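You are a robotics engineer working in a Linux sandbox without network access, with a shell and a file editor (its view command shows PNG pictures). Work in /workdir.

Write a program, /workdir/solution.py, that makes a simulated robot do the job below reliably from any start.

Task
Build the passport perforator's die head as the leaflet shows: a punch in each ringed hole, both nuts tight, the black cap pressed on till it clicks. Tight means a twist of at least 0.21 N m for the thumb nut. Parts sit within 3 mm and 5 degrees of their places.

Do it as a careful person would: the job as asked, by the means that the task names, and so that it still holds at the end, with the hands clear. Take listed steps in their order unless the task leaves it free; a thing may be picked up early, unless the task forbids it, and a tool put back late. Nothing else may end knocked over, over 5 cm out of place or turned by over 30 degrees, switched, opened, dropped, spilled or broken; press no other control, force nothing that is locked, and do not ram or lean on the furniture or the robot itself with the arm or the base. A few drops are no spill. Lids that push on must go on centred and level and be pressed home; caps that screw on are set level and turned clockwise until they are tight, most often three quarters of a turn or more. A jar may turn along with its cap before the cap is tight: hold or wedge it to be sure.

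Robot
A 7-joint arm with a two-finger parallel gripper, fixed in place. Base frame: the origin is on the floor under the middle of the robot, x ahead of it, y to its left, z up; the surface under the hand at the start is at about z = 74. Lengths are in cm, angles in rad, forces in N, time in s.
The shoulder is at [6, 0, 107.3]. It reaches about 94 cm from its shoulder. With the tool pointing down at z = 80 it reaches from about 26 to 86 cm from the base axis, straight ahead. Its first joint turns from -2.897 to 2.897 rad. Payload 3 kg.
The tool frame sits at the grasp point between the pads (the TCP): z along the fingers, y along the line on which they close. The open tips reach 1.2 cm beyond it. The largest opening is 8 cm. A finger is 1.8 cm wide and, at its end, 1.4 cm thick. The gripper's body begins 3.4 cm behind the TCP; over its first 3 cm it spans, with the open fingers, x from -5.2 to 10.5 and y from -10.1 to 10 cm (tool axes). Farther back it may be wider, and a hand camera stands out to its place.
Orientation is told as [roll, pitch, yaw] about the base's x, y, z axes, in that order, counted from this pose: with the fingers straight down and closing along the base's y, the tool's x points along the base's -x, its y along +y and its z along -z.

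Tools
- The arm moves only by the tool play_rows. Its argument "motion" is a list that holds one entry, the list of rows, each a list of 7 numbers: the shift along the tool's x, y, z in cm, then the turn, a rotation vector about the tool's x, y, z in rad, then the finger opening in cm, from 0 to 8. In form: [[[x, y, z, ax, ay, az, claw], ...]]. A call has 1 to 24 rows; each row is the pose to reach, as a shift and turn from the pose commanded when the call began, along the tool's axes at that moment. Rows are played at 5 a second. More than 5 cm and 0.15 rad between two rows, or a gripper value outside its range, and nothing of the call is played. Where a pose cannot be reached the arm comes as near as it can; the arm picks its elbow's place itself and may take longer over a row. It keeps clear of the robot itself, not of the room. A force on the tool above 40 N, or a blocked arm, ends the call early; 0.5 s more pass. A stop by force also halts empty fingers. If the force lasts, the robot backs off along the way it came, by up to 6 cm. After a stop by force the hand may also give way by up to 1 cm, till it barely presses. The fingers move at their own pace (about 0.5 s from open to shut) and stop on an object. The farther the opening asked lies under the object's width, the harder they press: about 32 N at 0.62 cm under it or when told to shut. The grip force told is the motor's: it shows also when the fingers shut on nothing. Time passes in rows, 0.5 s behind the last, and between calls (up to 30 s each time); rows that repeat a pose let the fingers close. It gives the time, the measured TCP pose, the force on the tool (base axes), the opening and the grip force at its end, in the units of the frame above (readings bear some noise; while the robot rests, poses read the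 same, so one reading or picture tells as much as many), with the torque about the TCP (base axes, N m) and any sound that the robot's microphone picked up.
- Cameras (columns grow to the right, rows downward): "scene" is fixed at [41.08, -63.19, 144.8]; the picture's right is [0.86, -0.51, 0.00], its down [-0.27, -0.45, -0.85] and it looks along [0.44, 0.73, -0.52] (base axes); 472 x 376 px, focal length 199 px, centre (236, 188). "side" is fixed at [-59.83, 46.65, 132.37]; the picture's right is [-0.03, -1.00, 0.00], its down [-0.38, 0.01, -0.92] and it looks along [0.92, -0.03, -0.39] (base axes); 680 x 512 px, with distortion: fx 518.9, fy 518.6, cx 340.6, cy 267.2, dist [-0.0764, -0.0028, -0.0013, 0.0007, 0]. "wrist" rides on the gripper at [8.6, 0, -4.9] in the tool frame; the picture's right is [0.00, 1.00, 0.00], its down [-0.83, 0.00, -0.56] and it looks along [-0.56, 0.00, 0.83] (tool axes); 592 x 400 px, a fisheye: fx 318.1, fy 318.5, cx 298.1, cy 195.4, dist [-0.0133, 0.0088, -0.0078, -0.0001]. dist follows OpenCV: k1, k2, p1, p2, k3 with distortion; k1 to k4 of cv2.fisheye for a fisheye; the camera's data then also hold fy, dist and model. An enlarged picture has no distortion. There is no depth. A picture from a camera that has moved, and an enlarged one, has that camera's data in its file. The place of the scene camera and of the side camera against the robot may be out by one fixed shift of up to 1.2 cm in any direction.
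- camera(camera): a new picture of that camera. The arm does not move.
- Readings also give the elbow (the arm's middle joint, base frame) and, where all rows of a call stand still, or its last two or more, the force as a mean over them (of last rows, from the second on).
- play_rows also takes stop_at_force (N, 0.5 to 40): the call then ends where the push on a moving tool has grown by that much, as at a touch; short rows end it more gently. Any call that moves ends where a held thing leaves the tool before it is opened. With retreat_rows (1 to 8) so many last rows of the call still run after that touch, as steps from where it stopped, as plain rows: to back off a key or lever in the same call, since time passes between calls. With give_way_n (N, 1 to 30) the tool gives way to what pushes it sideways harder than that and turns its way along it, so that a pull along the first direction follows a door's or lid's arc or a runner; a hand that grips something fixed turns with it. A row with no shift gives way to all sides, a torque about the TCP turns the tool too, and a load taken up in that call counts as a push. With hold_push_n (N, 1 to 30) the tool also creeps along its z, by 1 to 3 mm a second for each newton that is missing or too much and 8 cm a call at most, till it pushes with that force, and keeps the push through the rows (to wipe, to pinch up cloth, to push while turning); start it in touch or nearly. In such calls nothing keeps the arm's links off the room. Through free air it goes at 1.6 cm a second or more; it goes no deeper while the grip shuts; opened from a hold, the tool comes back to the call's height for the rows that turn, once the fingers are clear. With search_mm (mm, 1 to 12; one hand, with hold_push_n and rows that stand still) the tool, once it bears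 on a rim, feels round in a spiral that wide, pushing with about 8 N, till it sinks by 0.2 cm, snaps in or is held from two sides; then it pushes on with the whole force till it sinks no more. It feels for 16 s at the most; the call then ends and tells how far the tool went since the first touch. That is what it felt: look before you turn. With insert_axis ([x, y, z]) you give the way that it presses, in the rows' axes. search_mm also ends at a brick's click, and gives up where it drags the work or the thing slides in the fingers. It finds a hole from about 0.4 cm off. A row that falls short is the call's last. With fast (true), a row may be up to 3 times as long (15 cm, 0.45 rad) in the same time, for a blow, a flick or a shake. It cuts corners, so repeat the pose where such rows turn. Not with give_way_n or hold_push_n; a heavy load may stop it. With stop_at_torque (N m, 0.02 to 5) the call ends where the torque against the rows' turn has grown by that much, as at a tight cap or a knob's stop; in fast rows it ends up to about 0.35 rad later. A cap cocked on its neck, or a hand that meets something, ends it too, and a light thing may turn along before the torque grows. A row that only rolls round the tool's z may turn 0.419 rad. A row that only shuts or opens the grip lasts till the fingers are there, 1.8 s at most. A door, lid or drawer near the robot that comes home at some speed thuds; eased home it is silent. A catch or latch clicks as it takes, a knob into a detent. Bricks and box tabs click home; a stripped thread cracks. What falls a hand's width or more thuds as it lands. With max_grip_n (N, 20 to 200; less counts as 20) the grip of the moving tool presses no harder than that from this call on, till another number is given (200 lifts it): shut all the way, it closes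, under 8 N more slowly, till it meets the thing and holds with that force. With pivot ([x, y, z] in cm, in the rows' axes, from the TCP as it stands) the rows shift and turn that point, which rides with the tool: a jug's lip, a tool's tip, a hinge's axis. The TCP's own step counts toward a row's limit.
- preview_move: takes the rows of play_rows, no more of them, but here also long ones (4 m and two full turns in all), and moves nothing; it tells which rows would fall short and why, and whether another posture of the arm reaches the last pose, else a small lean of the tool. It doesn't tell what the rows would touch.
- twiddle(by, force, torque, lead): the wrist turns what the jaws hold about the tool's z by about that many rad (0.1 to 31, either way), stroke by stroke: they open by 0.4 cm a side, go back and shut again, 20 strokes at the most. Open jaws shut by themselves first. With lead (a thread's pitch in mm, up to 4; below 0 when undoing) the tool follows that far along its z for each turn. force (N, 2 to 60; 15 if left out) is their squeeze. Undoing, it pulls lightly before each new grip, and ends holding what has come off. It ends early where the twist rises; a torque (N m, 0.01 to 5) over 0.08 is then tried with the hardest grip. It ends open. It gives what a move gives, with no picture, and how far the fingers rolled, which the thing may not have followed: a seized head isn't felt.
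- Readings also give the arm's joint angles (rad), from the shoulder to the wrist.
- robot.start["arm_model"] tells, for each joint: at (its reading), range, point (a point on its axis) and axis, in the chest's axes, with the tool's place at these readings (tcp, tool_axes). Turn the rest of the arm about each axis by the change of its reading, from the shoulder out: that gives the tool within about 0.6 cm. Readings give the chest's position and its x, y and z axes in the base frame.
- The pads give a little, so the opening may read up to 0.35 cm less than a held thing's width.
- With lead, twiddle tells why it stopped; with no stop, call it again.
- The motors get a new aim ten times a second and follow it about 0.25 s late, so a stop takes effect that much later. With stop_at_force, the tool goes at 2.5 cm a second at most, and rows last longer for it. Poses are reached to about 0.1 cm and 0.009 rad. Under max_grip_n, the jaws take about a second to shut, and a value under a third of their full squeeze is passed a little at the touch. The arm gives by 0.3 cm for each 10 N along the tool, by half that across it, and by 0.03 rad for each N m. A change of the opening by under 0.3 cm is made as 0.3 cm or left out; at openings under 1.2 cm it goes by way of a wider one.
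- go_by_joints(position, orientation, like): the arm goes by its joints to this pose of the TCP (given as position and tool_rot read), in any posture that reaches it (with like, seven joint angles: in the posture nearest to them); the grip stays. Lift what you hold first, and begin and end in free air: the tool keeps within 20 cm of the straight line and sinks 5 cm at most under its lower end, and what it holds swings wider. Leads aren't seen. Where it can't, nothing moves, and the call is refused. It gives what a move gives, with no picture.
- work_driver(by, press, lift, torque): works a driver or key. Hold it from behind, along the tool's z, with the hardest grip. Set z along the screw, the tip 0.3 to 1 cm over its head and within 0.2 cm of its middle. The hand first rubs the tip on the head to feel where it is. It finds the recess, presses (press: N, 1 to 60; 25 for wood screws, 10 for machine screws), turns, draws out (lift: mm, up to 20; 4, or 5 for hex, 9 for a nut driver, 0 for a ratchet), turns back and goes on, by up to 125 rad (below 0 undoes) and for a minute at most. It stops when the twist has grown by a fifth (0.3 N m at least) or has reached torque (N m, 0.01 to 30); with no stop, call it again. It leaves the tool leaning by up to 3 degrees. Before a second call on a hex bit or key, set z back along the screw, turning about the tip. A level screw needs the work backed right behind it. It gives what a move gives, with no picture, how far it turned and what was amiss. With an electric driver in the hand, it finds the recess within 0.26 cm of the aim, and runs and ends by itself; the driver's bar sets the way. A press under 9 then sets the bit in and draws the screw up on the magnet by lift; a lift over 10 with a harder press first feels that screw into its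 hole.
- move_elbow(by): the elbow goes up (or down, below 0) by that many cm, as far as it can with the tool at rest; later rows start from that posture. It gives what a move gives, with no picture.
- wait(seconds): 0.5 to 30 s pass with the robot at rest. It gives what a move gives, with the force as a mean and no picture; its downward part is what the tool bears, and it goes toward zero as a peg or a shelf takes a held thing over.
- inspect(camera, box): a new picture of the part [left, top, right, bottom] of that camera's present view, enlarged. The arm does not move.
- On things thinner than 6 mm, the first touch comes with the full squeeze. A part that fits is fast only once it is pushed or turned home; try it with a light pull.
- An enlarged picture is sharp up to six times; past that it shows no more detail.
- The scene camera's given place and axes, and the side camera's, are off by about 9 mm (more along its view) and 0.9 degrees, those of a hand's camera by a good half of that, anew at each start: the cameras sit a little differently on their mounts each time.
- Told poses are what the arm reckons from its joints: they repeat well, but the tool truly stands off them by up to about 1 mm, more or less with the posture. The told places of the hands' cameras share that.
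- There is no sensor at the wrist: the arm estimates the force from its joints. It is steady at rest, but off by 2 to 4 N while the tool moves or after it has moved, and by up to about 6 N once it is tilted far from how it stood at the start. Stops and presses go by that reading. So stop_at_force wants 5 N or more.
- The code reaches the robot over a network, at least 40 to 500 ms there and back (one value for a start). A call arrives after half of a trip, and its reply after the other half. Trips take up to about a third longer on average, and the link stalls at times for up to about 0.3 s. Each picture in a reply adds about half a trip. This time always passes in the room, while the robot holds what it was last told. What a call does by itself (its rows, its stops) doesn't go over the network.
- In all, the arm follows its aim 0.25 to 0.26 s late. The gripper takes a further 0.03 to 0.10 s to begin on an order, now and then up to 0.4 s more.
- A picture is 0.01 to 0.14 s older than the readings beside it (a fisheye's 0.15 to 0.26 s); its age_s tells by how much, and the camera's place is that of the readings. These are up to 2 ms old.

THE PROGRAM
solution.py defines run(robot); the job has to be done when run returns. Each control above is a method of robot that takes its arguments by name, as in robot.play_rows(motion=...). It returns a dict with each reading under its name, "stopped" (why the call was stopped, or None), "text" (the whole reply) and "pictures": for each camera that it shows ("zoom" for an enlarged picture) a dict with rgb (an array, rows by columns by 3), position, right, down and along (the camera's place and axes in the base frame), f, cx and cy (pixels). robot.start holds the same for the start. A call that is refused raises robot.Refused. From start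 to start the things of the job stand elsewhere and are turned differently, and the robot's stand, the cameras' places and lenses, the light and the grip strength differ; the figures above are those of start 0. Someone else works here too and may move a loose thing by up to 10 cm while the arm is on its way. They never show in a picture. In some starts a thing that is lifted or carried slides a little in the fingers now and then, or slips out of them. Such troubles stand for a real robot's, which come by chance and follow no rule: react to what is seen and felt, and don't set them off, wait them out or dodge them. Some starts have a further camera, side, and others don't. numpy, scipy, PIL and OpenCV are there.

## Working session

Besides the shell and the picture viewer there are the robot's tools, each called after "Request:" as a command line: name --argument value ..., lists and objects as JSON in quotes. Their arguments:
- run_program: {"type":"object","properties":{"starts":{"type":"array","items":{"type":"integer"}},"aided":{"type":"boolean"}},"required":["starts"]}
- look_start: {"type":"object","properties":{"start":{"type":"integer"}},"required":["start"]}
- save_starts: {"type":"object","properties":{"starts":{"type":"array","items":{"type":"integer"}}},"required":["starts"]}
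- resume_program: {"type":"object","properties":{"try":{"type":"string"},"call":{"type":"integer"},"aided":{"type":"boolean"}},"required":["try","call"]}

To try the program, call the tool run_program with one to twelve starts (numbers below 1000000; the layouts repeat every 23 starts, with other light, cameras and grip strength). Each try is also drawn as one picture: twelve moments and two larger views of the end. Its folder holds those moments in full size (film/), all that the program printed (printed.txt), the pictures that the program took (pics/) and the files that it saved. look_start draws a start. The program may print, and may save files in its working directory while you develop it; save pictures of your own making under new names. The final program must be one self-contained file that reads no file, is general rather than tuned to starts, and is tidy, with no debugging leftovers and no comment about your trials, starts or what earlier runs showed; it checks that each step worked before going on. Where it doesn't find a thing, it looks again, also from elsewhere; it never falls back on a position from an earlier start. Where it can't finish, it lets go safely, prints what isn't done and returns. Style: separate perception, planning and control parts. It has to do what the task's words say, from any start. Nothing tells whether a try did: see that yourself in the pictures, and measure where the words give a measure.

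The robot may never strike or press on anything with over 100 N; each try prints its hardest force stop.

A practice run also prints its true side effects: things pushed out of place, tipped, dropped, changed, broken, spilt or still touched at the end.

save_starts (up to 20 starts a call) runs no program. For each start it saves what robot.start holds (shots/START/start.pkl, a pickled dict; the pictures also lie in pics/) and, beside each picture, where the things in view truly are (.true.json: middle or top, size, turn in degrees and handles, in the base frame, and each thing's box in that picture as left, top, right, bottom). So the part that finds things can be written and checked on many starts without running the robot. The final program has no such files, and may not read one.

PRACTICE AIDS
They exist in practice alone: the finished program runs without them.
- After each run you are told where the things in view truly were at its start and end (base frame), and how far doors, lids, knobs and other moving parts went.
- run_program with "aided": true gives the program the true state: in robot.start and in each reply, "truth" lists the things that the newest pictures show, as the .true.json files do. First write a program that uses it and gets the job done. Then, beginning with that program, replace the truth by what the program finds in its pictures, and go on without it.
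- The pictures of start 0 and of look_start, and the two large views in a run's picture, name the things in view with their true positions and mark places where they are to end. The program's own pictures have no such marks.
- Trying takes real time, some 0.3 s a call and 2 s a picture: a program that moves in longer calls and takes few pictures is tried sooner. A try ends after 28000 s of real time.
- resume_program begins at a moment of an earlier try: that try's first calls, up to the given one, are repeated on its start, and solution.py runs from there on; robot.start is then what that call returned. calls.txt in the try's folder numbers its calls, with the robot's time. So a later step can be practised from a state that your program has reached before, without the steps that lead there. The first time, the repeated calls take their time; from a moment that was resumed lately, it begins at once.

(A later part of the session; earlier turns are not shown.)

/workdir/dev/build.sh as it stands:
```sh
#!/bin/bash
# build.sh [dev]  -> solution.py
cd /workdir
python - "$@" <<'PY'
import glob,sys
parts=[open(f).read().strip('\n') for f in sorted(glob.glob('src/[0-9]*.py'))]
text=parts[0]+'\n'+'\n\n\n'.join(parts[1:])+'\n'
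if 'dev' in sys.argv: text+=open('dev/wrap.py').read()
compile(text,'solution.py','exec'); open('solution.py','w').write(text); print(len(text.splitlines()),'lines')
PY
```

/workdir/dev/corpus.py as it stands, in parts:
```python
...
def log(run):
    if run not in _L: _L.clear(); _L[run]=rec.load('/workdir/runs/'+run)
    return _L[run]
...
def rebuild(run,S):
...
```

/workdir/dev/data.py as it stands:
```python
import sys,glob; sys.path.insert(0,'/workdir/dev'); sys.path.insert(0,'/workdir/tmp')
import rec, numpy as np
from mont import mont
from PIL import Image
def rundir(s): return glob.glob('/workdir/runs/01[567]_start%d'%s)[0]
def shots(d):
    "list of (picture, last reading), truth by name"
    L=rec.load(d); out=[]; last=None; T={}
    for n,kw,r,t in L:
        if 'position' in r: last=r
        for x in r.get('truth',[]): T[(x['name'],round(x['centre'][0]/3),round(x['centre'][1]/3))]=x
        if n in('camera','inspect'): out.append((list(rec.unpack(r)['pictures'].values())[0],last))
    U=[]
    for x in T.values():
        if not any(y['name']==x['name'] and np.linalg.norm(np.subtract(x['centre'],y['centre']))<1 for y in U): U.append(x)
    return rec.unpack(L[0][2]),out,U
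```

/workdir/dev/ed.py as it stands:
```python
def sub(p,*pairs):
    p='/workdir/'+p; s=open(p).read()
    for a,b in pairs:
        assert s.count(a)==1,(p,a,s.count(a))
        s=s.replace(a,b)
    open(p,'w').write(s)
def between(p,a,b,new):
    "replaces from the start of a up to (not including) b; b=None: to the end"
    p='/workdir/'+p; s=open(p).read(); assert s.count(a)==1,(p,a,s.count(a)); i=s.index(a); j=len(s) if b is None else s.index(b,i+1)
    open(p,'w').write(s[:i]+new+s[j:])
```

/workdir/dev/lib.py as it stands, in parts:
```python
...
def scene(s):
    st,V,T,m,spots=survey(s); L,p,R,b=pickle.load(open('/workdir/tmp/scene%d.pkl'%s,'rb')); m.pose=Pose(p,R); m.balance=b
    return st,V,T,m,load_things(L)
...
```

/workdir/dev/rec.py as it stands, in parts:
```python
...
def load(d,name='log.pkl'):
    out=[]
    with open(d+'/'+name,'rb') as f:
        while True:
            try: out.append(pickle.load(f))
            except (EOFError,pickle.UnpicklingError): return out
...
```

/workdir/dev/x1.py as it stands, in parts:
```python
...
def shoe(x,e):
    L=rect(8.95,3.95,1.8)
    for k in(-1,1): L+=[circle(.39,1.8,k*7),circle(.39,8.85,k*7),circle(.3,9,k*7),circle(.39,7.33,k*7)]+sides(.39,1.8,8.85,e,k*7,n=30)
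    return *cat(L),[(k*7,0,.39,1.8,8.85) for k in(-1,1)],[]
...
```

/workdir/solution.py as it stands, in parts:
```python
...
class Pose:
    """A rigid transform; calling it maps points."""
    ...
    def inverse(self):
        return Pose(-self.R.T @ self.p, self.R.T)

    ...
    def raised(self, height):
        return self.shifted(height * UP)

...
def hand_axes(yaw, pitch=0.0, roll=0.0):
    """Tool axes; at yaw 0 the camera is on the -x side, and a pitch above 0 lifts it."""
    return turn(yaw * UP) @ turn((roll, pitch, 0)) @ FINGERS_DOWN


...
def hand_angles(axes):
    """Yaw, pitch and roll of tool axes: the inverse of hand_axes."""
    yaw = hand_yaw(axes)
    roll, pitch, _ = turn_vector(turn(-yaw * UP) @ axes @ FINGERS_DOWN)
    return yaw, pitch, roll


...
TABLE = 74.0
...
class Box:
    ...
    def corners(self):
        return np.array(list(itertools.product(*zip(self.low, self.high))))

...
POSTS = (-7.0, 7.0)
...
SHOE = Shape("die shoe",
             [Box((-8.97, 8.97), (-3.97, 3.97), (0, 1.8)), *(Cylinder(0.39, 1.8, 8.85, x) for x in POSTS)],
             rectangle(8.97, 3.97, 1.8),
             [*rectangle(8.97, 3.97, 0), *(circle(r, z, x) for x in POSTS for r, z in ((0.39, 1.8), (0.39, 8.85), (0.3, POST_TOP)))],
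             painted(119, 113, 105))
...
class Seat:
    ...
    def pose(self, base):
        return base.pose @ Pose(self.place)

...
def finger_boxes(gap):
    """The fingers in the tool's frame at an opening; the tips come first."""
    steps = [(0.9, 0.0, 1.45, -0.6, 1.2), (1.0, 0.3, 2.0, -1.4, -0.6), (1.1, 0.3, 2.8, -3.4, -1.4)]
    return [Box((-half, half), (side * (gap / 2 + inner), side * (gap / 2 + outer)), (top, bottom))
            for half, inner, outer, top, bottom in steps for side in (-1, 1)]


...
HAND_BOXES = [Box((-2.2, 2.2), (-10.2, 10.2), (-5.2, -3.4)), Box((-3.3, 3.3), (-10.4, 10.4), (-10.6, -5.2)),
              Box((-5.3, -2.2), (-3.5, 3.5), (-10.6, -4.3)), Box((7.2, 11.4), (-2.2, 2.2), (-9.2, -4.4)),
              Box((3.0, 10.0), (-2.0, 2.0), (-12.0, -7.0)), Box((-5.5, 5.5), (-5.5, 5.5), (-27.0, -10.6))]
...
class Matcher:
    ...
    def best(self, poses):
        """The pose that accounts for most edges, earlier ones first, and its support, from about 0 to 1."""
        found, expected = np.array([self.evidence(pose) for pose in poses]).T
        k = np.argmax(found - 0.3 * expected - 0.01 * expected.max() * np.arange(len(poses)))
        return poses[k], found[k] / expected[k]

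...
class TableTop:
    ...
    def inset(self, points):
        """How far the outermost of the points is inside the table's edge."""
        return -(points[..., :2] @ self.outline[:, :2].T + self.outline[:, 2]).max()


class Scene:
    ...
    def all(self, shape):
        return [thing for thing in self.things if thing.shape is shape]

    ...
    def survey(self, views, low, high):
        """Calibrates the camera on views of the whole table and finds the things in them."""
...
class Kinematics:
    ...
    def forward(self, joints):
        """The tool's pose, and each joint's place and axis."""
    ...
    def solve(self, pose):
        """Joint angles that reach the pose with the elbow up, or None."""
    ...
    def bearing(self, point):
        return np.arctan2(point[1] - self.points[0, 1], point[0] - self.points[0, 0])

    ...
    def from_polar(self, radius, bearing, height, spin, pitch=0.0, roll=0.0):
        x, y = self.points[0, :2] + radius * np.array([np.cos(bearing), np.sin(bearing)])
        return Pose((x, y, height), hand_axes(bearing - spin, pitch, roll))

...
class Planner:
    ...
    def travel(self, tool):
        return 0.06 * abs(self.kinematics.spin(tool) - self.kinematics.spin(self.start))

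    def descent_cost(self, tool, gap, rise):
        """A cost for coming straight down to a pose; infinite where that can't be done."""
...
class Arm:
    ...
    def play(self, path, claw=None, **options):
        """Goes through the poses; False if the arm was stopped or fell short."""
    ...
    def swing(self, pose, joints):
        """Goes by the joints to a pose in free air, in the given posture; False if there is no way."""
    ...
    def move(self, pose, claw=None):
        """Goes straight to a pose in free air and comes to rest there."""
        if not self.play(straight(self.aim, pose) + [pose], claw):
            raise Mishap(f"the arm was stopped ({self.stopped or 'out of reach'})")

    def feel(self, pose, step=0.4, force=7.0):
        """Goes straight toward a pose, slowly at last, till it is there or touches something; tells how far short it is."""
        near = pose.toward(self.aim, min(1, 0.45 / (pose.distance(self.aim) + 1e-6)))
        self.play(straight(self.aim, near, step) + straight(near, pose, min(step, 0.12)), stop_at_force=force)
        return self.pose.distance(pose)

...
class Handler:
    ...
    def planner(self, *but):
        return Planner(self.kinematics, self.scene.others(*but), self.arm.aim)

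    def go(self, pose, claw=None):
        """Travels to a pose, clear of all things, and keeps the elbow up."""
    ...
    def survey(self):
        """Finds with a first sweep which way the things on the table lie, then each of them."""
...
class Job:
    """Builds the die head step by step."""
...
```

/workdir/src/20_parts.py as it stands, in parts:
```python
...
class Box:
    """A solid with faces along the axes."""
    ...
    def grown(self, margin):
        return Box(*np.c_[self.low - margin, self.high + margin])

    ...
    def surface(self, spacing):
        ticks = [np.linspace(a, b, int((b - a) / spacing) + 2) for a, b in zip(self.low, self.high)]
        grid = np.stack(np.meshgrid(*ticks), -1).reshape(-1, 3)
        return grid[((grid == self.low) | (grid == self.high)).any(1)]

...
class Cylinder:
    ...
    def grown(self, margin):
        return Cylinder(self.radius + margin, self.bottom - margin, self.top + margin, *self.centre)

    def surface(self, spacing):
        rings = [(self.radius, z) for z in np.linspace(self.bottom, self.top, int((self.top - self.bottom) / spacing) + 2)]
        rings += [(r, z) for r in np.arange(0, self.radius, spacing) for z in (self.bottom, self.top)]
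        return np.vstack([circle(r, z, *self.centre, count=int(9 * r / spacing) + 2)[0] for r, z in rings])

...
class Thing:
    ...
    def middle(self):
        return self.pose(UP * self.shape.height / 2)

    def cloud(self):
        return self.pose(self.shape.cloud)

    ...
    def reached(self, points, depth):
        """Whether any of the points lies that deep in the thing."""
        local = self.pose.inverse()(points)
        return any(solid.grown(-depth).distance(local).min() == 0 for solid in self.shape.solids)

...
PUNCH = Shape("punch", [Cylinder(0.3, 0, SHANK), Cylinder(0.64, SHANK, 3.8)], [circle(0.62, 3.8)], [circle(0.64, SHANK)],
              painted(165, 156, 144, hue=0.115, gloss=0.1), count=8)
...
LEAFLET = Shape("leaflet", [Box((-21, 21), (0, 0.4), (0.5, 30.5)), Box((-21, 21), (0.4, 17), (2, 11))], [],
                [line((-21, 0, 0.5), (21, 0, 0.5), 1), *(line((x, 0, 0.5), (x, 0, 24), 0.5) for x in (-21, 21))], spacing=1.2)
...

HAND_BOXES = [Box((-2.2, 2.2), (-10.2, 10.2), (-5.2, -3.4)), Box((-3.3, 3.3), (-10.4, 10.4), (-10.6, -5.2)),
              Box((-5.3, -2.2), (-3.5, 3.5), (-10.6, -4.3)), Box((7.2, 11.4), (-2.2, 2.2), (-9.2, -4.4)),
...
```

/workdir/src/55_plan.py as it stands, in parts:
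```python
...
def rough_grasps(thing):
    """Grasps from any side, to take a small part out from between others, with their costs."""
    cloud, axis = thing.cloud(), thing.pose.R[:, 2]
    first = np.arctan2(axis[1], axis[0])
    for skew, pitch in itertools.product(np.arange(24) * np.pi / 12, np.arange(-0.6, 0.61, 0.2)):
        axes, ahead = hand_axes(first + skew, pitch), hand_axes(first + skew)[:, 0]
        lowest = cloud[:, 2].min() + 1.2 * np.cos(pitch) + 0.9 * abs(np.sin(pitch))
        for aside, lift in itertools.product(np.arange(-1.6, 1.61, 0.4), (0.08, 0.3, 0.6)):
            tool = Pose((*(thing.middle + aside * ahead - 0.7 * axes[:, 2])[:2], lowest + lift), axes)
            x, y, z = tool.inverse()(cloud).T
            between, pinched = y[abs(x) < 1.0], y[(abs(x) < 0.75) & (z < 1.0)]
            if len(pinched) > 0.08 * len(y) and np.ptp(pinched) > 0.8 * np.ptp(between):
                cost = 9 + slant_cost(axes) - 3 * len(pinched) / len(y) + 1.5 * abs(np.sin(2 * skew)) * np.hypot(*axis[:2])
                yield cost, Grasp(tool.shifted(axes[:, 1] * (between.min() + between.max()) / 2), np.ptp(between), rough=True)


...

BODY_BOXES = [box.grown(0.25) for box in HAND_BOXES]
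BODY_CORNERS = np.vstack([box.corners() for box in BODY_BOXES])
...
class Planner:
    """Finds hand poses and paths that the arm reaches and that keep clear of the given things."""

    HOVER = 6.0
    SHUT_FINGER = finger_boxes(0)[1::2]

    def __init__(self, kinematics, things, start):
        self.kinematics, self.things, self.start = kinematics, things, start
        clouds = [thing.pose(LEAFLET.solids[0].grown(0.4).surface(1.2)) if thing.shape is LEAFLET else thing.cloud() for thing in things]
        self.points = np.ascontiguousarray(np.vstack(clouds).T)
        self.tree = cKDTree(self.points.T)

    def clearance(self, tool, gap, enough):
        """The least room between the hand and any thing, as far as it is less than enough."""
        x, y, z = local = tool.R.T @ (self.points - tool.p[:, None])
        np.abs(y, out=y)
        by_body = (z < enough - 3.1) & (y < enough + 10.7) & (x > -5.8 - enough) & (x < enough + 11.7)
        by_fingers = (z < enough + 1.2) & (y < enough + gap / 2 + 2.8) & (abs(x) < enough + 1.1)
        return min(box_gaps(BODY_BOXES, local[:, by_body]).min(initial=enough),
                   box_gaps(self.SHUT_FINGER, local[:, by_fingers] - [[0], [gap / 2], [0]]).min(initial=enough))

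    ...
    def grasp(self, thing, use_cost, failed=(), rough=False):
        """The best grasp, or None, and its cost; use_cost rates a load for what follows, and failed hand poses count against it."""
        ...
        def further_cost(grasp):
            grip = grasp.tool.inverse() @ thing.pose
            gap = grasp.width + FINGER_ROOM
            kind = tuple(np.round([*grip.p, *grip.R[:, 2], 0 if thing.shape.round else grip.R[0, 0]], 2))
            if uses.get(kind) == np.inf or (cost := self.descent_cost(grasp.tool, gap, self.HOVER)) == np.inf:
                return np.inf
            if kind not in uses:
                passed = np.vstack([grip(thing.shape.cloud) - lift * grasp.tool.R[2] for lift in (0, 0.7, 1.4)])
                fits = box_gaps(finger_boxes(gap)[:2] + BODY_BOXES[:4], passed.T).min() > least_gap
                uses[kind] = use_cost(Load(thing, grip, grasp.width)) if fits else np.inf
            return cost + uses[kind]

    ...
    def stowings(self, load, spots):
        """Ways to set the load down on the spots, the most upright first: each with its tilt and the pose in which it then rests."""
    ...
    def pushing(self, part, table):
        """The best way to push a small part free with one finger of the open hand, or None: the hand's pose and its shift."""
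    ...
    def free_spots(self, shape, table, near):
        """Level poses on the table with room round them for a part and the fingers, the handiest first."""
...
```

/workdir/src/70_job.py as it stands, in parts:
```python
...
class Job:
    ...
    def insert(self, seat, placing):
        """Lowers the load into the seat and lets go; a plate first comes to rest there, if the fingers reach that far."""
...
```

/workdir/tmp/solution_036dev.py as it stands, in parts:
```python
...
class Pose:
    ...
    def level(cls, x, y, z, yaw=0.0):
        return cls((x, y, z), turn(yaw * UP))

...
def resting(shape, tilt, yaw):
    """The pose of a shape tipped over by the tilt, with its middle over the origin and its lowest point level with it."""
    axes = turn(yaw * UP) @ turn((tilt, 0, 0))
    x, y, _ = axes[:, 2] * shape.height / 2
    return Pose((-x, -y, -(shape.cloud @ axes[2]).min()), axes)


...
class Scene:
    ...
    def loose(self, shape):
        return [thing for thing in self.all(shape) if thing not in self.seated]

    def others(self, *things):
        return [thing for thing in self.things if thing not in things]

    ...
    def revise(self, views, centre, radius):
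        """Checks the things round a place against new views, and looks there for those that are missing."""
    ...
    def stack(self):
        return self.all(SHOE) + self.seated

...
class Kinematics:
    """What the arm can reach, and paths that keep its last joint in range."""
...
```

```bash
cd /workdir; cat dev/rec.py; ls runs/036_start58 runs/036_start58/film
```

```text
"dev only: records every call of a try (log.pkl, one pickle after the other)"
import pickle, time, cv2, numpy as np
def pack(r):
    r=dict(r); pics={}
    for k,p in (r.get('pictures') or {}).items():
        p=dict(p); p['rgb']=cv2.imencode('.png',np.ascontiguousarray(p['rgb']),[cv2.IMWRITE_PNG_COMPRESSION,1])[1]; pics[k]=p
    r['pictures']=pics; return r
def unpack(r):
    r=dict(r); r['pictures']={k:dict(p,rgb=cv2.imdecode(p['rgb'],1)) for k,p in r.get('pictures',{}).items()}; return r
def load(d,name='log.pkl'):
    out=[]
    with open(d+'/'+name,'rb') as f:
        while True:
            try: out.append(pickle.load(f))
            except (EOFError,pickle.UnpicklingError): return out
class Rec:
    def __init__(s,robot):
        s._r=robot; s.start=robot.start; s.Refused=robot.Refused; s._f=open('log.pkl','wb'); s.truth=robot.start.get('truth'); s.n=0; s.time=0; s._put('start',{},robot.start)
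    def _put(s,n,kw,r): pickle.dump((n,kw,pack(r),time.time()),s._f); s._f.flush()
    def __getattr__(s,n):
        f=getattr(s._r,n)
        def call(**kw):
            s.n+=1
            try: r=f(**kw)
            except s.Refused as e: s._put(n,kw,{'refused':str(e)}); raise
            s._put(n,kw,r); s.time=r.get('time',s.time); s.truth=r.get('truth',s.truth); return r
        return call
runs/036_start58:
calls.txt
film
film.png
fits.pkl
log.pkl
pics
printed.txt
solution.py
states.pkl
trace.txt

runs/036_start58/film:
00_0s.png
01_26s.png
02_93s.png
03_120s.png
04_153s.png
05_193s.png
06_250s.png
07_312s.png
08_391s.png
09_490s.png
10_610s.png
11_742s.png
```

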